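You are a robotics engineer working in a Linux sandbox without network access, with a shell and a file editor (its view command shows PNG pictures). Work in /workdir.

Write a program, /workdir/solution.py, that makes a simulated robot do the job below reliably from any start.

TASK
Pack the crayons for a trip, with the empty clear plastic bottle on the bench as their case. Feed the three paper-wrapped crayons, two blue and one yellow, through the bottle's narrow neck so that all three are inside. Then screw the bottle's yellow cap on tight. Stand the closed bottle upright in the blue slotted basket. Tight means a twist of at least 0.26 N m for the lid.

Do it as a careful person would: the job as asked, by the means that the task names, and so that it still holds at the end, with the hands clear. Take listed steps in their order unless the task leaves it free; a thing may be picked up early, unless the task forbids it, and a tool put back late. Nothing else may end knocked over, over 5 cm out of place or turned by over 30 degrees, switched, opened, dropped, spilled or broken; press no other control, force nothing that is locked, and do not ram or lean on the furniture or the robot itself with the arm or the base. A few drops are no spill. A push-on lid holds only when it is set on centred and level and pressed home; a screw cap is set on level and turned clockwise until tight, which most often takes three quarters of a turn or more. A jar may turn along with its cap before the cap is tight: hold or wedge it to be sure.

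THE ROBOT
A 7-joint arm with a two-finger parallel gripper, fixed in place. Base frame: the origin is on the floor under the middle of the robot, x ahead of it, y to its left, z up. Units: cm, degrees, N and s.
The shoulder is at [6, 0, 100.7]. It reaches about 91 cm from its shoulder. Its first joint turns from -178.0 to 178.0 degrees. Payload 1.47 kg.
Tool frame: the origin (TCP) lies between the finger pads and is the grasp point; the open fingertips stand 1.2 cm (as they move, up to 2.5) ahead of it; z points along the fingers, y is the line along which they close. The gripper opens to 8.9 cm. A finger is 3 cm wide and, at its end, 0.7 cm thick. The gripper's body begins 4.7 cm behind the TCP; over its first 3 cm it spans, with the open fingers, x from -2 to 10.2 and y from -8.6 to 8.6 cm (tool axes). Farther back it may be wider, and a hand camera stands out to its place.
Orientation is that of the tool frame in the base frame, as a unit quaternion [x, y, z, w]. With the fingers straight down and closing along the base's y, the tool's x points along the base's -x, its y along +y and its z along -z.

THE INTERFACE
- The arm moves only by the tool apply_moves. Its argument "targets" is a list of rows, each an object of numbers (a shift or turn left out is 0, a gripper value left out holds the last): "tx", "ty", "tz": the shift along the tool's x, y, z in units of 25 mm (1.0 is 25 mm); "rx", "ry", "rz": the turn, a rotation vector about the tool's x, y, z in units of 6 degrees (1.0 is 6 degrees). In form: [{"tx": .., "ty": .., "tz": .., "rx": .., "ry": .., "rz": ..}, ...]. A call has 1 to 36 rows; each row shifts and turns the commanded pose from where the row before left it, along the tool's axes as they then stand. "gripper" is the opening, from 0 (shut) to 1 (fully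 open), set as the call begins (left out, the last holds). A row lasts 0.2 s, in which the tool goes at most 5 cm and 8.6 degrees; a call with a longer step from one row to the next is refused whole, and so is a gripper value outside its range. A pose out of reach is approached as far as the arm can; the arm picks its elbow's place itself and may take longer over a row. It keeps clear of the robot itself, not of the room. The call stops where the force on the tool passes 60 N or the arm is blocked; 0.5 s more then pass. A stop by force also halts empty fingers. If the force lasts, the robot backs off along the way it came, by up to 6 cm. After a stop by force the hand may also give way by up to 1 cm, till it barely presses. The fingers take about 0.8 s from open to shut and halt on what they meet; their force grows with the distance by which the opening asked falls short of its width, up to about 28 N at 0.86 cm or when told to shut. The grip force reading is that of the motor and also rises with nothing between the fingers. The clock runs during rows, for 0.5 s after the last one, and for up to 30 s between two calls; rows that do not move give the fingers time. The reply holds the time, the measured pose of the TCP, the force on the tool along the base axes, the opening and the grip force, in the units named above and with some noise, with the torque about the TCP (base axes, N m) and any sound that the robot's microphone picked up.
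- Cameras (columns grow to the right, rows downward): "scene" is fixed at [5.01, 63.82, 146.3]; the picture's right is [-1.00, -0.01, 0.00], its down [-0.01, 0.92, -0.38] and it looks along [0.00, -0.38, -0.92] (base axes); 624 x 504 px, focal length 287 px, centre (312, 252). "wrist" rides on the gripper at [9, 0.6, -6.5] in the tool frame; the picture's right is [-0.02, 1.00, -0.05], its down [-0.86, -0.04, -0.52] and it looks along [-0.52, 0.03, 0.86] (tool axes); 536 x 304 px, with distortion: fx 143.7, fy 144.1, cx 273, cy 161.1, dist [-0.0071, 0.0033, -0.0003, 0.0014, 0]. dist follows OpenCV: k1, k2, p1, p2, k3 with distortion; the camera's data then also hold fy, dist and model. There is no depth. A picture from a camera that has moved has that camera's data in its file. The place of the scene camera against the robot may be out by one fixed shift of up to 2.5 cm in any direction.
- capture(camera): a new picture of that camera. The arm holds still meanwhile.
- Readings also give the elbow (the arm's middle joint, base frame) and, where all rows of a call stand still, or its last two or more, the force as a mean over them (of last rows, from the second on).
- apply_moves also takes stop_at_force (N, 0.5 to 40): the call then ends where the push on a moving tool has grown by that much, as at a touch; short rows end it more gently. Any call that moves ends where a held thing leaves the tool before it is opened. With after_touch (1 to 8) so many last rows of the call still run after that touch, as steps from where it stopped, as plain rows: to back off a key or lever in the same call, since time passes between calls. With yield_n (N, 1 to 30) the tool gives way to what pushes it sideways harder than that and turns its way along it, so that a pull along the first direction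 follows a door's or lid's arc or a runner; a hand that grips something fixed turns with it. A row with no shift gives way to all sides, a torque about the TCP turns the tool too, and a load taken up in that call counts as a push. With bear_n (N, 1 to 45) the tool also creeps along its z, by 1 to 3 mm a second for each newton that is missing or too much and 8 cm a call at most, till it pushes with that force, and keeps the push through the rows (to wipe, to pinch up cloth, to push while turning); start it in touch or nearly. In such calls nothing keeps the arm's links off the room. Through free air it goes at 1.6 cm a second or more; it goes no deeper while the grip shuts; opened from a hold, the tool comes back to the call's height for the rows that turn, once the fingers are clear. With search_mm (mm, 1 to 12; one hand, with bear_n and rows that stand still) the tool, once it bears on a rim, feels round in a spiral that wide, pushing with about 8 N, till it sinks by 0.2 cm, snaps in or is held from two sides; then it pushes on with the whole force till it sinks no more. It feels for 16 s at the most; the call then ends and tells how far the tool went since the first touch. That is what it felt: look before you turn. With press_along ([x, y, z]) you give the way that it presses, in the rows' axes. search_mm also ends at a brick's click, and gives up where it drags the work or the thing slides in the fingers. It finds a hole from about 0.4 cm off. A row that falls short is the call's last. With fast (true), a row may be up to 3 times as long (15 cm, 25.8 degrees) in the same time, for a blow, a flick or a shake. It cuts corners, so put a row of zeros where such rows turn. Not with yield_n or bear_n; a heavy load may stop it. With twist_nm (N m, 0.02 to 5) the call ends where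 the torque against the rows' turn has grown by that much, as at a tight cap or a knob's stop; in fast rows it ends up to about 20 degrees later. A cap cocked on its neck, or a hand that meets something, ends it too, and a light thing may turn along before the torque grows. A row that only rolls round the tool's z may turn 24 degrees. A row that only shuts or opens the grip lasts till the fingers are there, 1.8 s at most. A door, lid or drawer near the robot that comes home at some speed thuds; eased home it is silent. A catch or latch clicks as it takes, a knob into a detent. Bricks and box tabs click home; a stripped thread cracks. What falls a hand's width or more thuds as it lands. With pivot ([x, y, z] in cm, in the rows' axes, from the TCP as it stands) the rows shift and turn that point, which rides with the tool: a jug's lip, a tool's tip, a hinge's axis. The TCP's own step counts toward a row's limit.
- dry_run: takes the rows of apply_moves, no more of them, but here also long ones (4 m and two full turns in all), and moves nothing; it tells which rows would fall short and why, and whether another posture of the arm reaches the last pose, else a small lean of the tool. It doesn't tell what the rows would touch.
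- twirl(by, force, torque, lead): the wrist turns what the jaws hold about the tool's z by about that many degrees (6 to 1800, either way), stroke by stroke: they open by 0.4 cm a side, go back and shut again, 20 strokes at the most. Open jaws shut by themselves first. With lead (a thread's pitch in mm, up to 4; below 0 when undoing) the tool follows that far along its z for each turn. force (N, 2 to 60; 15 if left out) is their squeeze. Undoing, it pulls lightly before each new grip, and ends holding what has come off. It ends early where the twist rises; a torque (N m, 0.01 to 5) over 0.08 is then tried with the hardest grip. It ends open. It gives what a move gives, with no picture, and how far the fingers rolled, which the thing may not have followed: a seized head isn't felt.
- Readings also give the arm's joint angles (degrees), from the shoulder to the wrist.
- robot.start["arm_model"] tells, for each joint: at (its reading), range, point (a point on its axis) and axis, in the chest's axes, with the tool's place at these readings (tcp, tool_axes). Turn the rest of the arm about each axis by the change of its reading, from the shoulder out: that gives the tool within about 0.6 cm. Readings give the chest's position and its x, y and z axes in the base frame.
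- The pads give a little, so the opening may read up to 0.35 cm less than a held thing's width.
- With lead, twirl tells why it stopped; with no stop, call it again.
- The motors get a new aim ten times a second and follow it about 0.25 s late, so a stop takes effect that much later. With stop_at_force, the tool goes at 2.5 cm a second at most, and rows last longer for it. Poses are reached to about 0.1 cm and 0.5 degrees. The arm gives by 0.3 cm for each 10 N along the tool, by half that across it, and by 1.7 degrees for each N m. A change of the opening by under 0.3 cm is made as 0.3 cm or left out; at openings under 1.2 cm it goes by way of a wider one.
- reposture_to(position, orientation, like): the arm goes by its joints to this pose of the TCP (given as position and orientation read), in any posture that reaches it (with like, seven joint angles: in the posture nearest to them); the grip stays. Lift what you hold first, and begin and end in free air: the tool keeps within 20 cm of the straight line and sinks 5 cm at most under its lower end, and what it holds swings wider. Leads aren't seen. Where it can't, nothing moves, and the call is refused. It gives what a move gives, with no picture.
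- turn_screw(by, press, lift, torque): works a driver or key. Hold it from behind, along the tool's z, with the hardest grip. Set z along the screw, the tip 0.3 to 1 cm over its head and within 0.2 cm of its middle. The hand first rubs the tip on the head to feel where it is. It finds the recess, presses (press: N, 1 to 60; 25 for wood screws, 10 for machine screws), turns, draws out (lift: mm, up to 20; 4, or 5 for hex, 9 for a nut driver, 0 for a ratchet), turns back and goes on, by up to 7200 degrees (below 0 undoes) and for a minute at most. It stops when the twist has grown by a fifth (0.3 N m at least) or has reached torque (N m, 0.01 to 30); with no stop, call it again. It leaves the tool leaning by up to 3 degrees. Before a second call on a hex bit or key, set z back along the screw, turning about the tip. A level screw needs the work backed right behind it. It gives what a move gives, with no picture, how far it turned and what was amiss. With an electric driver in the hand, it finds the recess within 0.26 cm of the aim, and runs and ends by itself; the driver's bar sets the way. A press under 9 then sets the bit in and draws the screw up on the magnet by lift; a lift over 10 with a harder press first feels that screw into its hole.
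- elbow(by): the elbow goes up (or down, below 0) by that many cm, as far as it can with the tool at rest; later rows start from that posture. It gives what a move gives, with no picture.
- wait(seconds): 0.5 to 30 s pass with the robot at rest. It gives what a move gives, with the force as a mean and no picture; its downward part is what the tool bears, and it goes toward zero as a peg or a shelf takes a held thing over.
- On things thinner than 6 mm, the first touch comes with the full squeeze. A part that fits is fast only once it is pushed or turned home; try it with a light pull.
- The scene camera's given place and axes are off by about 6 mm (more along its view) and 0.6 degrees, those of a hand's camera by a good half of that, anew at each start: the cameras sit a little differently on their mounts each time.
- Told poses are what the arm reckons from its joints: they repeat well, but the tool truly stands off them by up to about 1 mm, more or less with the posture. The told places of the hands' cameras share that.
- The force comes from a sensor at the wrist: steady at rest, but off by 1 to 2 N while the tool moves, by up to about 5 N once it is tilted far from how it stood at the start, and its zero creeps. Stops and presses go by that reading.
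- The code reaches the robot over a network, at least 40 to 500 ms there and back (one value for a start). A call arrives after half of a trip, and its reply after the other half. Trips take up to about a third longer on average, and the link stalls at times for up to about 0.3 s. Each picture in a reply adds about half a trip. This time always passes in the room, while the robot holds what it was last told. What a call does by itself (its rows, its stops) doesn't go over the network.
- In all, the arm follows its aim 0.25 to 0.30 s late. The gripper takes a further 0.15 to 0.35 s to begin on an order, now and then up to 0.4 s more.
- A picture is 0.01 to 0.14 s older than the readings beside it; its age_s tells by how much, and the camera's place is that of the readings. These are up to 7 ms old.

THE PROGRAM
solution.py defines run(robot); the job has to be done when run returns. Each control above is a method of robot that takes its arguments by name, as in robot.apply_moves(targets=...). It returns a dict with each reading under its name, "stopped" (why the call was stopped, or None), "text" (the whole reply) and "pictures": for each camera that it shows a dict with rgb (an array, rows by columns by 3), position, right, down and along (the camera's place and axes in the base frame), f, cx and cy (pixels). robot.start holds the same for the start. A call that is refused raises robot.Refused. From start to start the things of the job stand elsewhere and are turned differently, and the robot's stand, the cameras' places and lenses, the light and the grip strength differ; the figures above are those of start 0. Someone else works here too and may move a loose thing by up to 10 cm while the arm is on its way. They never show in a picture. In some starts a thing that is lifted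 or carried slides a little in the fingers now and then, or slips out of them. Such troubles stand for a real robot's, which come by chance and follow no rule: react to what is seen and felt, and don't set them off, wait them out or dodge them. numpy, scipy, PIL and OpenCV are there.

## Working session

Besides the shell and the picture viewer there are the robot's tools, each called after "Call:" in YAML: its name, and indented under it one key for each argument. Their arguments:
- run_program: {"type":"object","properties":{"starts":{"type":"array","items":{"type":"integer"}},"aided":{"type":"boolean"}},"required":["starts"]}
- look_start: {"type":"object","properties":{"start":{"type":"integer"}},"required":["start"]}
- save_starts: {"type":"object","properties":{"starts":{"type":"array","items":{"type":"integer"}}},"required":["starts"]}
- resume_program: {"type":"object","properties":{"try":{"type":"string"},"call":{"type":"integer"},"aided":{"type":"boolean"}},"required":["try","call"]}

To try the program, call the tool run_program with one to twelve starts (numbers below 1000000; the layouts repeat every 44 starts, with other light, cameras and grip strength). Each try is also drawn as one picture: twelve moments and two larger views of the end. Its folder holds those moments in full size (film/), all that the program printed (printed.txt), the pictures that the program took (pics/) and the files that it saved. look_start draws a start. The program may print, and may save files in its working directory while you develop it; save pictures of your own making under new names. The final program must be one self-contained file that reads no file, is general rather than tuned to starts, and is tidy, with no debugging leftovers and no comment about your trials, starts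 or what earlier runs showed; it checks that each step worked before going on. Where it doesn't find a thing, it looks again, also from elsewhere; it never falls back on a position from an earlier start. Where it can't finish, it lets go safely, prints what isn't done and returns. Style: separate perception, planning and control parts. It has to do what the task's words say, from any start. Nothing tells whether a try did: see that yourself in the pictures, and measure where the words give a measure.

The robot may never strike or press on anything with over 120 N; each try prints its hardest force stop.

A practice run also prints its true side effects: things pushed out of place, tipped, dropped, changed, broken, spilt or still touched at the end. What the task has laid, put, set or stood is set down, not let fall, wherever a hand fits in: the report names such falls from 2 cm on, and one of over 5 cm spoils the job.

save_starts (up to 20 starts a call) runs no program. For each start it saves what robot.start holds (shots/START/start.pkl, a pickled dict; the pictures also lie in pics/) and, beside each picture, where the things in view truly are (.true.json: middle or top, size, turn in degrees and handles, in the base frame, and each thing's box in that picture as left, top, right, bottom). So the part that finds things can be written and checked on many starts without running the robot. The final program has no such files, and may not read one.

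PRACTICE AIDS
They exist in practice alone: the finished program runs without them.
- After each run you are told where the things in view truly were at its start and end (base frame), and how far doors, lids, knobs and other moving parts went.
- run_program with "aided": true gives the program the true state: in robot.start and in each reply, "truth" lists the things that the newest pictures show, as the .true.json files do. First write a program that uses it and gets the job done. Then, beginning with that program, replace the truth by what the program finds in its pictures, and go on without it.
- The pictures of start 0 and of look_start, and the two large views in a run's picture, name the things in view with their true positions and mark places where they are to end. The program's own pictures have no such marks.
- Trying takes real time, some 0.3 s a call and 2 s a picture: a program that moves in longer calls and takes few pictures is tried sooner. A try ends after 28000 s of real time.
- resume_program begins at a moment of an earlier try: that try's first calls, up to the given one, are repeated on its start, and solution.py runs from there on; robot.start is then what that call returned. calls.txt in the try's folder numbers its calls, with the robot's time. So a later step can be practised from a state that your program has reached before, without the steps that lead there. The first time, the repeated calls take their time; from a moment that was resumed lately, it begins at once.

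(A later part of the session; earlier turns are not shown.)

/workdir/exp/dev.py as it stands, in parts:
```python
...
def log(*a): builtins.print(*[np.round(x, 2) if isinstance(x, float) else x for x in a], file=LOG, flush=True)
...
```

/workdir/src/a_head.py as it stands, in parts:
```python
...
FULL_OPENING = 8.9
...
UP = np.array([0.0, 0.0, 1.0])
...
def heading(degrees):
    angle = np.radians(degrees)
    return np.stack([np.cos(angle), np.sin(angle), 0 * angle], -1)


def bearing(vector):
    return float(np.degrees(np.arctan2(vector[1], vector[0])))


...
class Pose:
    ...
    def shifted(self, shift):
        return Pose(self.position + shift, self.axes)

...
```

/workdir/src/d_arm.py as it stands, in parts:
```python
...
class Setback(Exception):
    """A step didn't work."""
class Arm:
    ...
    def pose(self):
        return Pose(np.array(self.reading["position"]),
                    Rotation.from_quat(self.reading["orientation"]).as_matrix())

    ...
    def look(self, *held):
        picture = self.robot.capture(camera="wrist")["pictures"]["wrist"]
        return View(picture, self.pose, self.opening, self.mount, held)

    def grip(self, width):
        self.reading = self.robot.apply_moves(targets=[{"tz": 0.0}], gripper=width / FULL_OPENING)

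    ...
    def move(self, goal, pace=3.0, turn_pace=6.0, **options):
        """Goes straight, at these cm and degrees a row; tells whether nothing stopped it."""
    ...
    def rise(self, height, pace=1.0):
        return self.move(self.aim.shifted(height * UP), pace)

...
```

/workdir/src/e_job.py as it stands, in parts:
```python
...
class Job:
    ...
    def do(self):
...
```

```bash
cd /workdir && cat src/b1_view.py src/b2_find.py src/b3_map.py
```

```text
# ======================================================================================
# Perception
# ======================================================================================

class View:
    """One picture of the hand's camera, with the hand's pose and opening and what it holds."""

    def __init__(self, picture, pose, opening, mount, held=()):
        self.rgb = np.asarray(picture["rgb"], np.float32)
        self.pose, self.opening, self.mount, self.held = pose, opening, mount, held
        self.focal = np.array([picture["f"], picture.get("fy", picture["f"])])
        self.centre = np.array([picture["cx"], picture["cy"]]) - 0.5
        self.lens = np.array(picture.get("dist", np.zeros(5)), float)
        axes = np.array([picture["right"], picture["down"], picture["along"]]).T
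        self.told = Pose(np.array(picture["position"]), Rotation.from_matrix(axes).as_matrix())

    @property
    def camera(self):
        """The told pose of the camera, set right by what is known of its mount's error."""
        return Pose(self.told.position + self.pose.axes @ self.mount[:3],
                    self.told.axes @ Rotation.from_rotvec(self.mount[3:], degrees=True).as_matrix())

    def project(self, points):
        local = self.camera.to_tool(points)
        x, y = np.moveaxis(local[..., :2] / np.maximum(local[..., 2:], 0.01), -1, 0)
        k1, k2, p1, p2, k3 = self.lens
        r2 = np.minimum(x * x + y * y, np.sum((self.centre / self.focal) ** 2))
        gain = 1 + r2 * (k1 + r2 * (k2 + r2 * k3)) + np.clip(2 * (p1 * y + p2 * x), -0.05, 0.05)
        pixels = np.stack([x * gain + p2 * r2, y * gain + p1 * r2], -1) * self.focal + self.centre
        return np.where(local[..., 2:] > 0.01, np.clip(pixels, -5000, 5000), -5000)

    def rays(self, pixels):
        bent = (np.asarray(pixels, float) - self.centre) / self.focal
        straight = cv2.undistortPoints(bent.reshape(-1, 1, 2), np.eye(3), self.lens)[:, 0]
        rays = np.column_stack([straight, np.ones(len(straight))]) @ self.camera.axes.T
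        return (rays / np.linalg.norm(rays, axis=1, keepdims=True)).reshape(*bent.shape[:-1], 3)

    def on_level(self, pixels, z):
        rays, eye = self.rays(pixels), self.camera.position
        return eye + rays * (z - eye[2]) / np.minimum(rays[..., 2:], -0.01)

    def sample(self, image, points):
        """The image's values where the points appear; NaN where the picture doesn't show them."""
        pixels = self.project(points).astype(np.float32)
        order = pixels.reshape(-1, 2)
        grid = np.resize(order, (len(order) // 1024 + 1, 1024, 2))
        values = cv2.remap(image, grid, None, cv2.INTER_LINEAR, borderValue=(np.nan,) * 3)
        return values.reshape(-1, *image.shape[2:])[:len(order)].reshape(
            pixels.shape[:-1] + image.shape[2:])

    @cached_property
    def hand(self):
        mask = np.zeros(self.rgb.shape[:2], np.uint8)
        boxes = [list(product(*box)) for box in gripper_boxes(self.opening) + [-0.2, 0.2]]
        for corners in (*boxes, *self.held):
            pixels = self.project(self.pose.to_base(corners)).astype(np.int32)
            cv2.fillConvexPoly(mask, cv2.convexHull(pixels), 1)
        return mask > 0

    @cached_property
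    def colour(self):
        """Lightness, yellowness and greenness on a log scale; all are 0 for the bare bench."""
        red, green, blue = np.moveaxis(np.log(self.rgb + 12), -1, 0)
        colour = np.dstack([(red + green + blue) / 3, (red + green) / 2 - blue, green - red])
        colour[self.hand] = np.nan
        samples = colour[::4, ::4][~self.hand[::4, ::4]]
        usual = np.median(samples[np.abs(samples[:, 1:]).max(1) < 0.3], 0)
        for spread in (0.15, 0.08):
            usual = np.median(samples[np.abs(samples - usual)[:, 1:].max(1) < spread], 0)
        return colour - usual

    @cached_property
    def tints(self):
        """Lightness and yellowness (blue below 0), with green things faded to shaded bench."""
        light, yellowness, greenness = np.moveaxis(self.colour, -1, 0)
        green = np.maximum(np.minimum(greenness - 0.04, yellowness), 0)
        return np.dstack([light - (light + 0.15) * ramp(green, 0.1, 0.4),
                          yellowness - np.minimum(3 * green, np.maximum(yellowness, 0))])

    def softened(self, z):
        """This view, with its tints no sharper at that height than they would be from afar."""
        view, blur = copy(self), 0.15 * self.focal[0] / abs(self.camera.position[2] - z)
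        shown = cv2.GaussianBlur(np.float32(~self.hand), (0, 0), blur)[..., None]
        view.tints = (cv2.GaussianBlur(np.nan_to_num(self.tints), (0, 0), blur)
                      / np.where(self.hand[..., None], np.float32("nan"), shown))
        return view


def calibrate_mount(views):
    """How far the camera sits off its told place, from the outline of the open fingers."""
    view = copy(views[0])
    grey = np.percentile([each.rgb.mean(2) for each in views], 75, axis=0).astype(np.float32)
    dark, light = np.percentile(grey[view.hand], 15), np.median(grey[~view.hand])
    behind = np.maximum(ndimage.maximum_filter(cv2.blur(grey, (3, 3)), 11), (dark + 2 * light) / 3)
    inside = cv2.resize((grey - dark) / (behind - dark), None, fx=4, fy=4,
                        interpolation=cv2.INTER_CUBIC) < 0.5
    distance = ndimage.distance_transform_edt(~inside) - ndimage.distance_transform_edt(inside)
    distance = cv2.resize(distance / 4, grey.shape[::-1], interpolation=cv2.INTER_AREA)
    outline = np.vstack([np.linspace(*edge, 6) for edge in FINGER_EDGES]) + [0, view.opening / 2, 0]
    outline = view.pose.to_base(np.vstack([outline, outline * [1, -1, 1]]))

    def misfit(mount):
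        view.mount = mount
        pixels = view.project(outline).T[::-1]
        return np.r_[ndimage.map_coordinates(distance, pixels, order=1, mode="nearest") / 0.5,
                     mount / 0.35]

    fits = [optimize.least_squares(misfit, [x, y, 0, 0, 0, 0], loss="soft_l1")
            for x, y in product((-0.4, 0.4), repeat=2)]
    return min(fits, key=lambda fit: fit.cost).x


@dataclass
class Sighting:
    """Where a thing seems to be, how well it matched (0 to 1) and where it was seen from."""
    place: np.ndarray
    score: float
    eye: np.ndarray
    yaw: float = 0.0
    colour: str = "yellow"


def ramp(value, low, high):
    return np.clip((value - low) / (high - low), 0, 1)


def level_grid(view, z, near=None, reach=SEARCH_REACH, step=0.25):
    """Places on a level: those around near, or else all that the view resolves well."""
    if near is None:
        near, reach = view.camera.position, 1.1 * abs(view.camera.position[2] - z)
    return at_height(near, z) + square(reach, step)


def peaks(score, least, apart):
    score = np.nan_to_num(score)
    return (score > least) & (score == ndimage.maximum_filter(score, apart))


def spread_out(places, yaws, along, across):
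    """The points at these offsets from each place, for things that point toward the yaws."""
    return (places[..., None, :] + np.ravel(along)[:, None] * heading(yaws)[..., None, :]
            + np.ravel(across)[:, None] * heading(yaws + 90)[..., None, :])


class Relief:
    """The tints on a level as seen from straight above, with only the narrow things left."""

    def __init__(self, view, grid):
        self.corner, self.step = grid[0, 0], grid[1, 0, 0] - grid[0, 0, 0]
        self.view = view.softened(self.corner[2])
        tints = view.sample(self.view.tints, grid)
        levels = np.clip(np.nan_to_num(tints) * 100 + 128.5, 0, 255).astype(np.uint8)
        ground = np.dstack([cv2.medianBlur(levels[..., index].copy(), 15) for index in (0, 1)])
        self.tints = np.nan_to_num(tints - (np.float32(ground) - 128) / 100)

    def sample(self, points):
        cells = np.float32((points - self.corner)[..., 1::-1] / self.step)
        return cv2.remap(self.tints, cells, None, cv2.INTER_LINEAR)


class CrayonPattern:
    """How a lying crayon looks from above: two wax ends and, between them, paper in its shadow."""
    # Butt, two halves of the paper and tip: from, to, which tint tells, its grain, and a weight.
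    PARTS = ((-6.0, -2.9, 1, 0.014, 0.3), (-3.7, -0.5, 0, 0.02, 0.2), (-0.9, 2.1, 0, 0.02, 0.2),
             (1.5, 6.0, 1, 0.014, 0.3))

    def __init__(self, step):
        along, across = np.meshgrid(np.arange(-56, 57) / 10, np.arange(-12, 13) / 10)
        half_width = np.interp(along, [-4.7, -4.5, 3.4, 4.5, 4.7], [-0.1, 0.4, 0.4, 0.15, -0.1])
        body = ramp(half_width - np.abs(across), -0.1, 0.1)
        wax = body * ramp(np.abs(along + 0.7), 3.4, 3.6)
        paper = (body - wax) * np.where(np.abs(along + 0.7) < 0.9, 0.6, 1.0)
        shade = cv2.GaussianBlur(body, (0, 0), 4.0)
        lightings = [tone * paper - ndimage.shift(shade, (aside, 0))
                     for tone, aside in product((0.2, 0.6, 1.0, 2.0), (-2, 0, 2))]
        every = np.s_[::round(10 * step), ::round(10 * step)]
        self.step, self.along, self.across = step, along[every].ravel(), across[every].ravel()
        self.looks = [np.array([cv2.GaussianBlur(look, (0, 0), 2.0)[every].ravel() for look in looks])
                      for looks in (lightings, [wax])]

    @staticmethod
    def _normal(patches, grain=0.0):
        patches = patches - patches.mean(1, keepdims=True)
        return patches / np.hypot(np.linalg.norm(patches, axis=1, keepdims=True), grain)

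    def match(self, relief, places, yaws, sign):
        """How well crayons of one colour (yellow 1, blue -1) that lie like this would match."""
        patches = relief.sample(spread_out(places, yaws, self.along, self.across)) * [1, sign]
        scores = 1.0
        for low, high, tint, grain, weight in self.PARTS:
            zone = (self.along > low) & (self.along < high)
            likeness = (self._normal(patches[:, zone, tint], grain / self.step)
                        @ self._normal(self.looks[tint][:, zone]).T)
            scores = scores * np.maximum(likeness.max(1), 0) ** weight
        return scores

    def refine(self, relief, place, yaw, sign):
        view, trials = relief.view, np.array([*product((0, -1, 1), repeat=3), (0, 0, 0)])
        for step in (0.3, 0.3, 0.15, 0.1, 0.05, 0.03):
            places = place + step * (trials[:, :1] * heading(yaw)
                                     + trials[:, 1:2] * heading(yaw + 90) / 2)
            yaws = np.append(yaw + 10 * step * trials[:-1, 2], yaw + 180) % 360
            scores = self.match(relief, places, yaws, sign)
            place, yaw = places[scores.argmax()], yaws[scores.argmax()]
        paper = view.sample(view.tints, place + np.outer(np.linspace(-3, 1.6, 8), heading(yaw)))
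        pale = ramp(np.abs(np.nan_to_num(paper[:, 1])).mean(), 0.5, 0.22)
        return Sighting(place, scores.max() * pale, view.camera.position, yaw,
                        "yellow" if sign > 0 else "blue")


@dataclass
class Vessel:
    """An upright round thing: the middle of its foot, and its radii at some heights above it."""
    foot: np.ndarray
    heights: tuple
    radii: tuple

    def outline(self, view):
        rims = self.foot + np.vstack([circle(r) + h * UP for h, r in zip(self.heights, self.radii)])
        ahead = view.camera.to_tool(rims)[:, 2] > 0.01
        return cv2.convexHull(view.project(rims[ahead] if ahead.any() else rims).astype(np.float32))

    def mask(self, view):
        corners = np.round(self.outline(view) * 16).astype(np.int32)
        return cv2.fillConvexPoly(np.zeros(view.hand.shape, np.float32), corners, 1.0, shift=4)

    def distance(self, points):
        rise = points[..., 2] - self.foot[2]
        beside = flat_distance(points, self.foot) - np.interp(rise, self.heights, self.radii)
        above = rise - self.heights[-1]
        return np.where((beside > 0) & (above > 0), np.hypot(beside, above), np.maximum(beside, above))


def find_crayons(view, bench, near=None, screens=()):
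    """The crayons that lie on the bench and aren't behind one of the screens."""
    grid = level_grid(view, bench + CRAYON_RADIUS, near)
    relief, rough, fine, found = Relief(view, grid), CrayonPattern(0.4), CrayonPattern(0.2), []
    hidden = sum(view.sample(screen.mask(view), grid) for screen in screens) > 0.5
    turns = np.arange(0.0, 360.0, 4.0)
    for sign in (1, -1):
        tint = cv2.GaussianBlur(np.nan_to_num(sign * relief.tints[..., 1]), (0, 0), 1.2)
        guesses = []
        for tip in grid[peaks(np.where(hidden, 0, tint), 0.035, 7)]:
            places = tip - 3.4 * heading(turns)
            scores = rough.match(relief, places, turns, sign)
            guesses.append((scores.max(), turns[scores.argmax()], places[scores.argmax()]))
        found += [fine.refine(relief, place, yaw, sign)
                  for score, yaw, place in sorted(guesses, key=lambda guess: -guess[0])[:8] if score > 0.3]
    found = best_first(found, 0.55)
    return [seen for index, seen in enumerate(found)
            if all(crayon_distance(better, seen.place + 3.4 * heading(seen.yaw)) > 0.15
                   for better in found[:index])]


def crayon_distance(crayon, points):
    offsets, way = points - crayon.place, heading(crayon.yaw)
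    along = np.clip(offsets @ way, -CRAYON_LENGTH / 2, CRAYON_LENGTH / 2)
    return np.linalg.norm(offsets - along[..., None] * way, axis=-1) - CRAYON_RADIUS


def ring_match(view, places):
    """How well the yellow ring on the bottle's neck matches at these places."""
    offsets = square(2.4, 0.15).reshape(-1, 3)
    offsets = offsets[flat_distance(offsets, 0 * UP) < 2.4]
    pattern = np.exp(-((flat_distance(offsets, 0 * UP) - RING_RADIUS) / 0.3) ** 2)
    pattern = (pattern - pattern.mean()) / np.linalg.norm(pattern - pattern.mean())
    nearer = 0.19 * heading(bearing(view.camera.position - places.mean(0)))
    tint = view.sample(view.tints[..., 1], places[:, None] + nearer + offsets)
    tint = np.clip(np.nan_to_num(tint), -0.03, 0.5)
    tint -= tint.mean(1, keepdims=True)
    return tint @ pattern / np.hypot(np.linalg.norm(tint, axis=1), 0.7)


def find_rings(view, height, near=None):
    """The places at this height where the ring on the bottle's neck shows."""
    grid = level_grid(view, height, near, step=0.2)
    tint = np.clip(np.nan_to_num(view.sample(view.tints[..., 1], grid)), 0, 0.3)
    radii = flat_distance(square(2.4, 0.2), 0 * UP)
    pattern = np.exp(-((radii - RING_RADIUS) / 0.3) ** 2)
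    response = cv2.filter2D(tint, -1, (pattern - pattern.mean()) / pattern.sum())
    found = []
    for place in grid[peaks(response, 0.03, 11)]:
        for step in (0.15, 0.05, 0.02):
            trials = place + square(2 * step, step).reshape(-1, 3)
            scores = ring_match(view, trials)
            place = trials[scores.argmax()]
        found.append(Sighting(place, scores.max(), view.camera.position))
    return best_first(found, 0.5, near)


def ring_shows(view, ring):
    """Whether the near side of the ring shows at this place; it may be seen edge on."""
    arc = 1.55 * heading(bearing(view.camera.position - ring) + np.linspace(-55, 55, 12))
    places = ring + np.array(list(product((-0.3, 0.0, 0.3), (-0.3, 0.0, 0.3), (-0.15, 0.0, 0.15, 0.3))))
    tint = np.nan_to_num(view.sample(view.tints[..., 1], places[:, None] + arc))
    return tint.min(1).max() > 0.15


@dataclass
class Patch:
    """A patch of the cap's yellow in a view, as an enlarged mask of a window of the picture."""
    view: View
    corner: np.ndarray
    mask: np.ndarray
    hue: float
    ZOOM = 4

    def middle(self, mask):
        return (np.argwhere(mask).mean(0)[::-1] + 0.5) / self.ZOOM - 0.5 + self.corner

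    def match(self, shape, z):
        """Where a convex shape would be whose middle is at this height, and how well it fits."""
        place = seen = self.view.on_level(self.middle(self.mask), z)
        for _ in range(2):
            pixels = (self.view.project(place + shape) - self.corner + 0.5) * self.ZOOM
            drawn = cv2.fillConvexPoly(np.zeros(self.mask.shape, np.uint8),
                                       cv2.convexHull(pixels.astype(np.int32)), 1) > 0
            if drawn.any():
                place = place + seen - self.view.on_level(self.middle(drawn), z)
        overlap = (drawn & self.mask).sum() / (drawn | self.mask).sum()
        return Sighting(place, overlap * ramp(self.hue, -0.75, -0.4), self.view.camera.position)


def yellow_patches(view):
    yellowness = np.maximum(np.nan_to_num(view.tints[..., 1]), 0)
    saturation = 1 - np.exp(-yellowness)
    labels, _ = ndimage.label(yellowness > np.clip(0.6 * ndimage.maximum_filter(yellowness, 9), 0.35, 0.55))
    for label, (rows, columns) in enumerate(ndimage.find_objects(labels), 1):
        top, left = max(rows.start - 5, 0), max(columns.start - 5, 0)
        window = np.s_[top:rows.stop + 5, left:columns.stop + 5]
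        core = labels[window] == label
        if not 20 < core.sum() < 6000 or np.percentile(yellowness[window][core], 90) < 0.52:
            continue
        share = saturation[window] / np.median(saturation[window][core])
        share = cv2.resize(share * ndimage.binary_dilation(core, iterations=3), None, fx=Patch.ZOOM, fy=Patch.ZOOM)
        hue = np.median(view.colour[window][core][:, 2]) / np.median(yellowness[window][core])
        yield Patch(view, np.array([left, top]), share > 0.45, hue)


def drum(height):
    """The rims of an upright cylinder as wide as the cap, around its middle."""
    return np.vstack([circle(CAP_RADIUS) + side * height / 2 * UP for side in (-1, 1)])


def best_first(sightings, least, near=None):
    return sorted((seen for seen in sightings if seen.score > least
                   and (near is None or flat_distance(seen.place, near) < SEARCH_REACH)),
                  key=lambda seen: -seen.score)


def find_caps(view, bench, near=None):
    """The yellow patches that have the outline of the cap, were it standing on the bench."""
    return best_first((patch.match(drum(CAP_HEIGHT), bench + CAP_SEEMS) for patch in yellow_patches(view)), 0.7, near)


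def find_necks(view, height, capped, near=None):
    """The places of the ring at this height; with the cap on, the two are one yellow patch."""
    if not capped:
        return find_rings(view, height, near)
    found = (patch.match(drum(HEAD_HEIGHT), height + HEAD_RISE) for patch in yellow_patches(view))
    return [replace(seen, place=at_height(seen.place, height)) for seen in best_first(found, 0.7, near)]


def basket_at(place, bench, scale=1.0):
    return Vessel(at_height(place, bench), (0, scale * BASKET_HEIGHT),
                  (scale * BASKET_FOOT_RADIUS, scale * BASKET_RIM_RADIUS))


def find_basket(views, bench, near=None):
    """The cone whose outline best covers the blue of the views, or None."""
    blues = []
    for view in views:
        _, yellowness, greenness = np.moveaxis(np.nan_to_num(view.colour), -1, 0)
        blue = ramp(cv2.blur(np.minimum(-yellowness, greenness + 0.03), (3, 3)), 0.07, 0.17)
        blues.append(np.where(view.hand, np.nan, ndimage.grey_closing(blue, 7) - 0.5))
    if near is None:
        grid = square(120.0, 1.5) + (bench + 0.8 * BASKET_HEIGHT) * UP
        votes = np.nansum([view.sample(blue, grid) for view, blue in zip(views, blues)], 0)
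        near = grid.reshape(-1, 3)[ndimage.uniform_filter(votes, 9).argmax()]
    sums = [np.nan_to_num(blue).astype(np.float32).ravel() for blue in blues]

    def cover(guess):
        masks = [basket_at(guess, bench, guess[2] / 20).mask(view).ravel() for view in views]
        return [np.array([mask @ weights for mask, weights in zip(masks, image)]).sum()
                for image in (sums, map(np.abs, sums))]

    first = np.array([near[0], near[1], 20.0])
    best = optimize.minimize(lambda guess: -cover(guess)[0], first, method="Nelder-Mead", options={
        "initial_simplex": np.vstack([first, first + 2 * np.eye(3)]), "xatol": 0.15, "fatol": 50}).x
    gain, area = cover(best)
    if gain < 0.6 * area or area < 1000 or abs(best[2] / 20 - 1) > 0.2:
        return None
    return basket_at(best, bench, max(best[2] / 20, 1.0))


def agree(one, other):
    """Whether two sightings from different places can be of the same thing."""
    return (flat_distance(one.place, other.place) < 2.2 and one.colour == other.colour
            and abs((one.yaw - other.yaw + 90) % 180 - 90) < 8)


def merge(sightings):
    """Joins what several views show into one sighting each, where their rays cross."""
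    groups = []
    for seen in sorted(sightings, key=lambda seen: -seen.score):
        matching = [group for group in groups if agree(seen, group[0])
                    and all(np.any(seen.eye != member.eye) for member in group)]
        if matching:
            min(matching, key=lambda group: flat_distance(seen.place, group[0].place)).append(seen)
        else:
            groups.append([seen])
    merged = []
    for group in groups:
        best = group[0]
        normal, right = 0.002 * np.eye(3), 0.002 * best.place
        for seen in group:
            ray = (seen.place - seen.eye) / np.linalg.norm(seen.place - seen.eye)
            weight = (seen.score / best.score) ** 4 * (np.eye(3) - np.outer(ray, ray))
            normal, right = normal + weight, right + weight @ seen.place
        score = np.average([*(seen.score for seen in group), 0.4, 0.4][:3], weights=[3, 2, 1])
        merged.append(replace(best, place=np.linalg.solve(normal, right), score=score))
    return sorted(merged, key=lambda seen: -seen.score)


class ClutterMap:
    """Where other things stand: the space through which hardly a view shows bare bench."""
    STEP = 1.25

    def __init__(self, views, bench, shoulder, known):
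        middle = np.mean([view.camera.position for view in views], 0)
        ground = at_height(middle, bench + 1.8) + square(75.0, self.STEP)
        points = ground[:, :, None] + np.arange(19)[:, None] * self.STEP * UP
        looks, bare = np.zeros((2, *points.shape[:3]))
        for view in views:
            values = view.sample(self._bare(view), points)
            looks += np.isfinite(values)
            bare += values > 0.5
        filled = (looks > 1) & (bare < 0.2 * looks) & (flat_distance(points, shoulder) > STAND_RADIUS)
        filled = ndimage.binary_propagation(filled & (points[..., 2] < bench + 3), mask=filled)
        for vessel in known:
            filled &= vessel.distance(points) > 2.0
        filled = np.pad(filled, ((0, 0), (0, 0), (0, 6)))
        self.corner = points[0, 0, 0]
        self.distances = (ndimage.distance_transform_edt(~filled)
                          - ndimage.distance_transform_edt(filled) + filled - 0.5) * self.STEP

    @staticmethod
    def _bare(view):
        light, yellowness, greenness = np.moveaxis(cv2.GaussianBlur(view.colour, (3, 3), 1), -1, 0)
        rough = cv2.GaussianBlur(np.abs(light - cv2.GaussianBlur(light, (7, 7), 3)), (5, 5), 2)
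        bare = ((np.abs(greenness + 0.6 * yellowness) < 0.1) & (np.abs(yellowness) < 0.4)
                & (light > -0.7) & (rough < 0.035))
        return np.where(np.isnan(rough), np.nan, bare).astype(np.float32)

    def distance(self, points):
        indices = np.moveaxis((points - self.corner) / self.STEP, -1, 0)
        above = np.maximum(indices[2] - self.distances.shape[2] + 1, 0) * self.STEP
        return ndimage.map_coordinates(self.distances, indices, order=1, mode="nearest") + above


def find_bare_places(views, bench):
    """Places where the bench is bare, and how far each is from its edge or from anything on it.

    Seen from all sides, the bench is smooth, and it is lighter and warmer in hue than the floor.
    """
    grid = at_height(np.mean([view.camera.position for view in views], 0), bench) + square(55.0, 1.0)
    colours = [view.sample(cv2.GaussianBlur(view.colour, (5, 5), 2), grid) for view in views]
    colour = np.ma.median(np.ma.masked_invalid(colours), 0).filled(-1)
    slope = np.linalg.norm([weight * ndimage.gaussian_gradient_magnitude(colour[..., index], 1.0)
                            for index, weight in enumerate((1, 2, 2))], axis=0)
    room = ndimage.distance_transform_edt((slope < 0.028) & (np.abs(colour) < [0.45, 0.2, 0.15]).all(-1))
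    regions, count = ndimage.label(room > 2)
    labels, warmth = np.arange(1, count + 1), colour @ [0.3, 1.0, -1.0]
    sizes, means = np.bincount(regions.ravel())[1:], np.array(ndimage.mean(warmth, regions, labels))
    least = max([0.02, *(means[np.argsort(sizes * means)[-1:]] - 0.06)])
    bare = np.isin(regions, labels[(sizes > 150) & (means > least)])
    return np.column_stack([grid[bare], room[bare]])


@dataclass
class Scene:
    """What is known of the bench and the things on it; None for a thing that isn't found."""
    bench: float
    bare: np.ndarray
    basket: Vessel
    ring: np.ndarray
    cap: np.ndarray
    crayons: list = ()
    clutter: ClutterMap = None

    @property
    def mouth(self):
        return self.ring + RING_DEPTH * UP

    @property
    def bottle(self):
        if self.ring is None:
            return None
        top = self.mouth[2] - self.bench
        return Vessel(at_height(self.ring, self.bench), (0, top - 6.5, top - 2, top),
                      (BOTTLE_RADIUS, BOTTLE_RADIUS, CAP_RADIUS, CAP_RADIUS))

    @property
    def vessels(self):
        return [vessel for vessel in (self.basket, self.bottle) if vessel]

    def set_bench(self, level):
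        """Takes the bench's height as it was felt; what stands on it follows."""
        self.ring[2] += level - self.bench
        self.bare[:, 2] = self.bench = level


def best_place(sightings):
    merged = merge(sightings)
    return merged[0].place if merged else None


def read_scene(views, shoulder, capped, bench=None, near=None):
    """Finds all the things in the views of a survey, and the bench's height unless it is given.

    The bottle is sought near the given place, if there is one.
    """
    if bench is None:
        caps = merge(seen for view in views for seen in find_caps(view, BENCH_HEIGHT))
        bench = caps[0].place[2] - CAP_SEEMS if caps and caps[0].score > SURE else BENCH_HEIGHT
    ring_height = bench + BOTTLE_HEIGHT - RING_DEPTH
    ring = best_place(seen for view in views for seen in find_necks(view, ring_height, capped, near))
    if ring is not None:
        ring[2] -= np.clip(ring[2] - ring_height, -HEIGHT_ERROR, HEIGHT_ERROR)
    cap = None if capped else best_place(seen for view in views for seen in find_caps(view, bench))
    scene = Scene(bench, find_bare_places(views, bench), find_basket(views, bench), ring, cap)
    scene.clutter = ClutterMap(views, bench, shoulder, scene.vessels)
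    scene.crayons = merge(seen for view in views if view.camera.position[2] < bench + 48
                          for seen in find_crayons(view, bench, screens=scene.vessels))[:6]
    return scene
```

```bash
cd /workdir && for d in runs/05[0-9]_* runs/060_*; do n=$(grep -c -E "SETBACK.*(left the tool|slipped)" $d/log.txt); t=$(grep -c "take>grip" $d/log.txt); echo -n "$(basename $d):$n/$t "; done; echo; cat sm.py; cat slides.py; cat src/c1_kin.py
```

```text
050_start4:0/0 051_start4:0/0 052_start4:0/0 053_start4:0/0 054_start4:0/0 055_start4:0/0 056_start4:0/0 057_start4:0/0 058_start1014:0/7 058_start1017:0/3 058_start1024:0/6 058_start1042:0/7 058_start1048:0/7 058_start4:0/6 059_start1017:0/6 059_start1020:0/6 059_start1021:0/6 059_start1022:1/9 059_start1023:0/7 059_start1025:0/6 059_start1026:1/7 059_start1042:1/8 060_start1027:2/8 060_start1028:2/8 060_start1029:0/6 060_start1030:0/5 060_start1031:0/6 060_start1032:0/6 060_start1033:0/5 060_start1034:3/6 060_start1035:0/6 060_start1036:0/8 060_start1037:0/6 060_start1038:0/6 
"""sm.py RUN : one-glance summary"""
import sys, glob, re
for r in sorted(glob.glob('runs/' + sys.argv[1] + ('' if 'start' in sys.argv[1] else '_*')), key=lambda s: int(s.split('start')[1])):
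    T = open(r + '/log.txt').read(); L = T.split('\n')
    rel = [int(x) for x in re.findall(r'REL (\d+)', T)]
    print('==', r[5:], *[l for l in L if re.match('RIM|SUNK|TOP|TIGHT|END', l)][:9], re.findall('INSIDE (.)', T)[-1:], 'travel', rel and (rel[0] - rel[-1]) % 360)
    last, k, n = None, 0, 0
    for l in L:
        m = re.match(r'\s*(\d+) ', l); k = m[1] if m else k
        if re.match(r'SETBACK|REFUSED|Trace|\w*Error|NOTE', l) and l[:40] != last and n < 9:
            print('  ', k, l.replace('the force on the tool changed by as much as was asked', 'force').split('; the commanded')[0][:130]); last = l[:40]; n += 1
import sys, glob, re, numpy as np
for r in [r for a in sys.argv[1:] for r in sorted(glob.glob('runs/'+a+'_*'))]:
    out=[]; p0=None
    for l in open(r+'/log.txt'):
        if 'left the tool' in l: out.append('LEFT')
        m=re.search(r'shot \d+ (\S+).*?HELD (\w+) \[(.*?)\] tilt (\d+)',l)
        if not m: continue
        p=np.array(m[3].split(),float)
        if 'take' in m[1]: p0=p; out.append(None)
        elif p0 is not None and re.search('feed_crayon|set_cap_on>sight|stow>look',m[1]) and out[-1]!='LEFT':
            d=p-p0; out[-1]='%s(%.1f %.1f t%s)'%(m[2][0],d[0],d[2],m[4])
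    print(r[5:],*[o for o in out if o])
# ======================================================================================
# Planning
# ======================================================================================

class Kinematics:
    """Forward and inverse kinematics of the arm, for many postures at once."""

    def __init__(self, start):
        model = start["arm_model"]
        chest, axes = np.array(start["chest position"]), np.array(start["chest axes"])
        self.rest = np.array(model["at"])
        self.low, self.high = np.array(model["range"]).T + [[6.0], [-6.0]]
        self.points = chest + np.array(model["point"]) @ axes
        self.axes = np.array(model["axis"]) @ axes
        self.tool = Pose(chest + np.array(model["tcp"]) @ axes,
                         (np.array(model["tool_axes"]) @ axes).T)
        self.shoulder = self.points[0]

    def forward(self, postures):
        """The tool's position and axes, and a point on each joint's axis and that axis."""
        angles = np.radians(np.atleast_2d(postures) - self.rest)
        rotation, shift = Rotation.identity(len(angles)), np.zeros((len(angles), 3))
        points, axes = [], []
        for angle, point, axis in zip(angles.T, self.points, self.axes):
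            points.append(rotation.apply(point) + shift)
            axes.append(rotation.apply(axis))
            rotation = rotation * Rotation.from_rotvec(angle[:, None] * axis)
            shift = points[-1] - rotation.apply(point)
        return (rotation.apply(self.tool.position) + shift, rotation.as_matrix() @ self.tool.axes,
                np.stack(points, 1), np.stack(axes, 1))

    def solve(self, poses, seeds=None):
        """Postures for the poses, elbow up unless seeds say otherwise, and which are reached."""
        places = np.array([pose.position for pose in poses])
        frames = np.array([pose.axes for pose in poses])
        postures = self._elbow_up(places, frames) if seeds is None else np.array(seeds, float)
        home = postures.copy()
        for step in range(40):
            place, frame, points, axes = self.forward(postures)
            twist = Rotation.from_matrix(frames @ frame.transpose(0, 2, 1)).as_rotvec()
            error = np.hstack([(places - place) / 30, twist])
            jacobian = np.concatenate([np.cross(axes, place[:, None] - points) / 30, axes], 2)
            pull = np.radians(home - postures) * [0, 0, 1, 0, 0.3, 0, 0] * (0.3 if step < 25 else 0)
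            rest = error - np.einsum("nji,nj->ni", jacobian, pull)
            gram = jacobian.transpose(0, 2, 1) @ jacobian + 0.003 * np.eye(6)
            change = np.degrees(pull + (jacobian @ np.linalg.solve(gram, rest[..., None]))[..., 0])
            change /= np.maximum(1, np.abs(change).max(1, keepdims=True) / 20)
            postures[:, :6] = np.clip(postures + change, self.low, self.high)[:, :6]
            postures[:, 6] += change[:, 6]
        if seeds is None:
            postures[:, 6] = (postures[:, 6] + 180) % 360 - 180
        reached = ((np.linalg.norm(error, axis=1) < 0.005)
                   & (postures[:, 6] > self.low[6]) & (postures[:, 6] < self.high[6]))
        return postures, reached

    def _elbow_up(self, places, frames):
        wrists = places - 25 * frames[:, :, 2] - self.shoulder
        postures = np.tile([0.0, 10.0, 0.0, 95.0, 0.0, 70.0, 0.0], (len(places), 1))
        postures[:, 0] = np.degrees(np.arctan2(wrists[:, 1], wrists[:, 0]))
        left = Rotation.from_matrix(self.forward(postures)[1].transpose(0, 2, 1) @ frames).as_quat()
        postures[:, 6] = np.degrees(2 * np.arctan2(left[:, 2], left[:, 3]))
        return postures
```

```bash
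cd /workdir && for d in 059_start1022 059_start1026 059_start1042 060_start1027 060_start1028 060_start1034; do echo == $d; grep -E "take>grip|left the tool|SETBACK.*slipped" runs/$d/log.txt | grep -v "^SETBACK the arm" | sed -E 's/F \[.*Mz [-0-9.]+//; s/; the comm.*//; s/q\[.*\]//' | cut -c1-130; done
```

```text
== 059_start1022
 47 82.3 pick_crayon>take>grip [29.86 46.76 78.09]  op 0.8  
 50 86.7 go_to>withdraw>move [29.85 46.82 94.54]  op 0.0  stopped in row 5: the held thing left the tool
SETBACK the crayon slipped | None
101 179.2 pick_crayon>take>grip [ 4.75 68.92 78.11]  op 0.8  
123 234.0 pick_crayon>take>grip [30.66 46.02 78.03]  op 0.8  
144 288.1 pick_crayon>take>grip [12.55 48.07 78.04]  op 0.8  
205 390.6 pick_bottle>take>grip [20.25 58.39 97.75]  op 2.6  
226 442.9 pick_cap>take>grip [42.4  27.57 78.06]  op 3.16  
243 486.6 pick_cap>take>grip [31.04 29.96 77.8 ]  op 3.16  
398 782.0 tighten_by_side>pinch_cap>take>grip [20.29 43.81 98.08]  op 3.12  
437 855.1 pick_bottle>take>grip [20.22 43.63 96.65]  op 3.12  
== 059_start1026
 48 66.1 pick_crayon>take>grip [ 6.96 60.47 78.09]  op 0.8  
 51 70.0 go_to>withdraw>move [  7.05  55.1  100.18]  op 0.0  stopped in row 7: the held thing left the tool
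SETBACK the crayon slipped | None
102 135.4 pick_crayon>take>grip [ 7.81 54.95 78.12]  op 0.8  
122 186.5 pick_crayon>take>grip [35.38 25.87 78.1 ]  op 0.8  
144 226.5 pick_crayon>take>grip [-1.4  54.47 78.11]  op 0.8  
166 269.7 pick_crayon>take>grip [21.11 36.5  78.01]  op 0.8  
228 352.6 pick_cap>take>grip [37.07 37.51 77.87]  op 3.16  
307 463.4 pick_bottle>take>grip [17.53 46.96 96.79]  op 3.12  
== 059_start1042
 47 67.5 pick_crayon>take>grip [ 3.44 63.49 78.25]  op 0.79  
 70 113.5 pick_crayon>take>grip [-2.09 78.04 78.31]  op 0.85  
 74 118.3 go_to>withdraw>move [ 0.08 75.83 94.71]  op 0.0  stopped in row 5: the held thing left the tool
SETBACK the crayon slipped | None
170 242.2 approach>pick_bottle>take>grip [27.35 52.74 98.06]  op 2.56  
189 283.4 pick_crayon>take>grip [35.17 58.9  78.1 ]  op 0.79  
205 323.0 pick_crayon>take>grip [31.12 33.58 78.21]  op 0.79  
227 368.0 pick_crayon>take>grip [ 5.12 67.48 78.25]  op 0.79  
290 455.9 pick_cap>take>grip [36.57 44.52 78.05]  op 3.11  
369 578.6 pick_bottle>take>grip [19.54 45.3  96.89]  op 3.11  
== 060_start1027
 91 140.8 pick_crayon>take>grip [27.12 35.67 78.77]  op 0.82  
 94 145.0 go_to>withdraw>move [ 27.18  35.85 101.05]  op 0.0  heard: thud | stopped in row 7: the held thing left the tool
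SETBACK the crayon slipped | None
142 220.6 pick_crayon>take>grip [27.59 34.56 78.75]  op 0.82  
145 224.9 go_to>withdraw>move [27.63 34.49 98.27]  op 0.0  stopped in row 6: the held thing left the tool
SETBACK the crayon slipped | None
193 299.1 pick_crayon>take>grip [ 1.91 63.22 78.74]  op 0.82  
215 351.8 pick_crayon>take>grip [13.13 59.29 78.72]  op 0.82  
238 398.4 pick_crayon>take>grip [29.73 28.   78.75]  op 0.82  
299 485.4 pick_bottle>take>grip [30.77 49.24 98.64]  op 2.61  
319 530.3 pick_cap>take>grip [37.54 27.5  78.5 ]  op 3.12  
420 703.9 pick_bottle>take>grip [18.81 44.08 97.41]  op 3.08  
== 060_start1028
 46 62.5 pick_crayon>take>grip [38.64 27.32 79.72]  op 0.79  
 51 68.3 feed_crayon>go_to>swing [ 39.88  18.49 111.12]  op 0.0  heard: thud | stopped: the held thing left the tool
 98 132.2 pick_crayon>take>grip [39.52 40.85 79.45]  op 0.79  
105 140.9 feed_crayon>go_to>swing [ 42.75  12.17 114.26]  op 0.0  heard: thud | stopped: the held thing left the tool
152 204.3 pick_crayon>take>grip [36.85 54.77 79.66]  op 0.79  
174 246.6 pick_crayon>take>grip [34.08 27.59 79.73]  op 0.79  
196 286.8 pick_crayon>take>grip [37.5  12.95 79.69]  op 0.79  
260 369.4 pick_cap>take>grip [54.48  5.58 79.88]  op 3.12  
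277 405.9 pick_cap>take>grip [46.24 20.32 79.46]  op 3.07  
416 620.3 pick_bottle>take>grip [43.04  3.08 98.35]  op 3.07  
== 060_start1034
 50 75.5 pick_crayon>take>grip [23.83 57.92 78.98]  op 0.79  
 74 120.5 pick_crayon>take>grip [ 4.22 51.87 79.09]  op 0.79  
 77 123.9 go_to>withdraw>move [ 4.18 51.86 94.2 ]  op 0.0  heard: thud | stopped in row 4: the held thing left the tool
SETBACK the crayon slipped | None
129 201.9 pick_crayon>take>grip [ 5.77 56.27 79.09]  op 0.79  
133 207.0 go_to>withdraw>move [11.42 50.36 92.04]  op 0.0  stopped in row 4: the held thing left the tool
SETBACK the crayon slipped | None
181 276.7 pick_crayon>take>grip [14.14 47.76 79.09]  op 0.79  
201 317.9 pick_crayon>take>grip [ 7.16 49.47 79.09]  op 0.79  
262 401.1 pick_bottle>take>grip [15.42 65.41 98.92]  op 2.57  
265 405.1 follow><genexpr>>move [ 16.39  63.28 100.04]  op 0.0  stopped in row 3: the held thing left the tool
```

```bash
cd /workdir; grep -h -A3 "pick_bottle>take>grip.*op 2\.[0-9]" runs/0[3-6]*/log.txt | grep -E "grip|follow" | sed -E 's/Mz [-0-9.]+//' | cut -c1-120 | tail -30; cat exp/cure.py | head -50; cat exp/skip.py; cat build.py
```

```text
204 257.5 pick_bottle>take>grip [29.6  52.43 99.14] F [-0.3  0.  -0.3]  op 2.59  
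206 259.8 follow><genexpr>>move [ 29.6   52.41 100.  ] F [-0.3 -0.1 -0.8]  op 2.59  
 89 154.7 approach>pick_bottle>take>grip [30.45 42.57 99.31] F [0.4 0.1 0.3]  op 2.6  
 91 157.9 follow><genexpr>>move [ 30.45  42.56 100.12] F [ 0.   0.1 -0.5]  op 2.6  
 47 53.1 approach>pick_bottle>take>grip [30.33 42.83 98.32] F [-0.5  0.1 -0.2]  op 2.55  
 49 56.2 follow><genexpr>>move [ 30.29  42.76 101.45] F [-0.1 -0.3 -0.5]  op 2.55  
139 181.3 approach>pick_bottle>take>grip [27.45 52.68 98.19] F [ 0.   0.  -0.1]  op 2.56  
141 183.7 follow><genexpr>>move [27.43 52.69 99.06] F [-0.1 -0.1 -0.7]  op 2.56  
 70 112.7 approach>pick_bottle>take>grip [34.06 43.86 99.11] F [0.  0.2 0.4]  op 2.6  
 72 116.4 follow><genexpr>>move [ 34.09  43.83 102.26] F [-0.2  0.1 -0.1]  op 2.6  
154 197.4 pick_bottle>take>grip [29.63 52.48 99.12] F [-0.3 -0.1 -0.1]  op 2.59  
156 199.8 follow><genexpr>>move [ 29.6   52.46 100.01] F [-0.3  0.1 -0.6]  op 2.59  
152 265.5 pick_bottle>take>grip [37.76  2.09 99.22] F [ 0.  -0.5  0.6]  op 2.57  
154 268.4 follow><genexpr>>move [ 37.71   2.07 100.11] F [ 0.3 -0.4  0. ]  op 2.57  
205 390.6 pick_bottle>take>grip [20.25 58.39 97.75] F [-0.2 -0.1  0.1]  op 2.6  
207 394.0 follow><genexpr>>move [20.24 58.34 98.65] F [-0.3 -0.3 -0.3]  op 2.6  
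153 275.2 pick_bottle>take>grip [34.77 48.72 98.24] F [-0.1  0.2  0.1]  op 2.6  
155 278.3 follow><genexpr>>move [34.77 48.71 99.16] F [ 0.1  0.3 -0.6]  op 2.6  
170 242.2 approach>pick_bottle>take>grip [27.35 52.74 98.06] F [-0.3  0.2 -0.1]  op 2.56  
172 244.6 follow><genexpr>>move [27.34 52.72 98.95] F [-0.5  0.3 -0.3]  op 2.56  
299 485.4 pick_bottle>take>grip [30.77 49.24 98.64] F [-0.2  0.1 -0.1]  op 2.61  
301 488.2 follow><genexpr>>move [30.79 49.21 99.53] F [-0.1  0.4 -0.4]  op 2.61  
196 321.1 pick_bottle>take>grip [19.17 54.75 97.81] F [0.7 0.4 0.5]  op 2.59  
198 323.7 follow><genexpr>>move [19.17 54.74 98.7 ] F [ 0.7  0.6 -0.2]  op 2.59  
262 401.1 pick_bottle>take>grip [15.42 65.41 98.92] F [-0.5 -0.4 -0.3]  op 2.57  
264 403.5 follow><genexpr>>move [ 15.45  65.47 100.02] F [-0.5 -0.2  1.2]  op 2.09  
153 234.6 pick_bottle>take>grip [33.18 47.38 99.13] F [ 0.1  0.1 -0.3]  op 2.56  
155 237.2 follow><genexpr>>move [ 33.17  47.36 100.01] F [ 0.1  0.2 -0.2]  op 2.56  
195 309.1 pick_bottle>take>grip [56.55 25.8  98.44] F [-0.1  0.2  0.3]  op 2.52  
197 311.9 follow><genexpr>>move [56.56 25.81 99.31] F [-0.2  0.2 -0.5]  op 2.52  

def _run(robot):
    job = Job(robot); arm = job.arm
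    def see():
        arm.look(); L = [t for t in SPY.truth if t['name'] == 'lid'][0]; B = [t for t in SPY.truth if t['name'] == 'water bottle'][0]
        t, b = np.array(L['centre']), np.array(B['centre']); return t, 2 * b - t, (L['tilt'], B['tilt'])
    def S():
        t0, f, y = see(); t, f = arm.pose.to_tool(t0), arm.pose.to_tool(f)
        return '-' if abs(t[1]) < 0.3 else '(%.1f|%.1f%s)' % (t[1], f[1], ' z%.1f' % (t0[2] - 97.3) if t0[2] > 97.35 else '')
    yaw = bearing(arm.pose.axes[:, 0]); t = see()[0]
    for depth in (3.2, 3.0, 2.8, 2.6, 2.5, 2.4, 2.2, 2.1, 1.9, 1.2, 1.0, 1.7, 1.4, 0.8, 1.5, 0.7, 0.5, 0.4, 0.3):
        out = []
        for k in range(4):
            if t[2] < 95: return
            arm.move(pinch_pose(at_height(t, 97.95 + 0.5), yaw - 7 * k, 0)); arm.settle(pinch_pose(at_height(t, 97.95 - depth), yaw - 7 * k, 0))
            arm.grip(0); F = arm.load[0]; o = arm.opening
            arm.grip(3.5); arm.grip(4.3); out += [S()]
            arm.rise(depth + 0.5, 0.2); t = see()[0]
            if t[2] > 97.5: out += ['LIFTED']; arm.touch_down(4); t = see()[0]
        log('NOTE', depth, F, o, *out)

def _run(robot):
    job = Job(robot); job.unpacked = []; job.do()
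import sys, glob
open('solution.py','w').write((''.join(open(f).read() for f in sorted(glob.glob('src/*.py')) + sys.argv[1:])).rstrip('\n') + '\n')
```

```bash
cd /workdir
cat > exp/drop.py <<'E'

class Dropper(Job):
    """practice only: lets things fall to get states for the recovery"""
    def slip(self, thing):
        if self.drops[thing] <= 0: return
        self.drops[thing] -= 1
        arm = self.arm; rng = np.random.default_rng(int(arm.reading['time'] * 10))
        arm.rise(rng.uniform(6, 18), 2.0)
        side = heading(bearing(self.shoulder - arm.pose.position) + rng.uniform(-100, 100)) * rng.choice([0, 3, 6])
        arm.move(arm.aim.shifted(7 * UP + side), 2.0, gripper=(arm.opening + 0.6) / FULL_OPENING)
        arm.grip(0)
        arm.look()
        log('NOTE dropped', thing, [(t['centre'], t['tilt']) for t in SPY.truth if t['name'] == {'cap': 'lid', 'bottle': 'water bottle'}[thing]])
        raise Setback('injected')
    def set_cap_on(self): self.slip('cap'); super().set_cap_on()
    def stow(self): self.slip('bottle'); super().stow()
E
cat > exp/dropcap.py <<'E'

MOST_SETBACKS = 4
def _run(robot):
    job = Dropper(robot); job.unpacked = []; job.drops = {'cap': 9, 'bottle': 0}; job.bottle_moves = 9
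    job.next_crayon = lambda: None
    job.do()
E
python3 build.py exp/dev.py exp/drop.py exp/dropcap.py; df -h /workdir | tail -1; du -sh runs
```

```text
/dev/vda        252G  6.3G   75G   8% /
4.6G	runs
```

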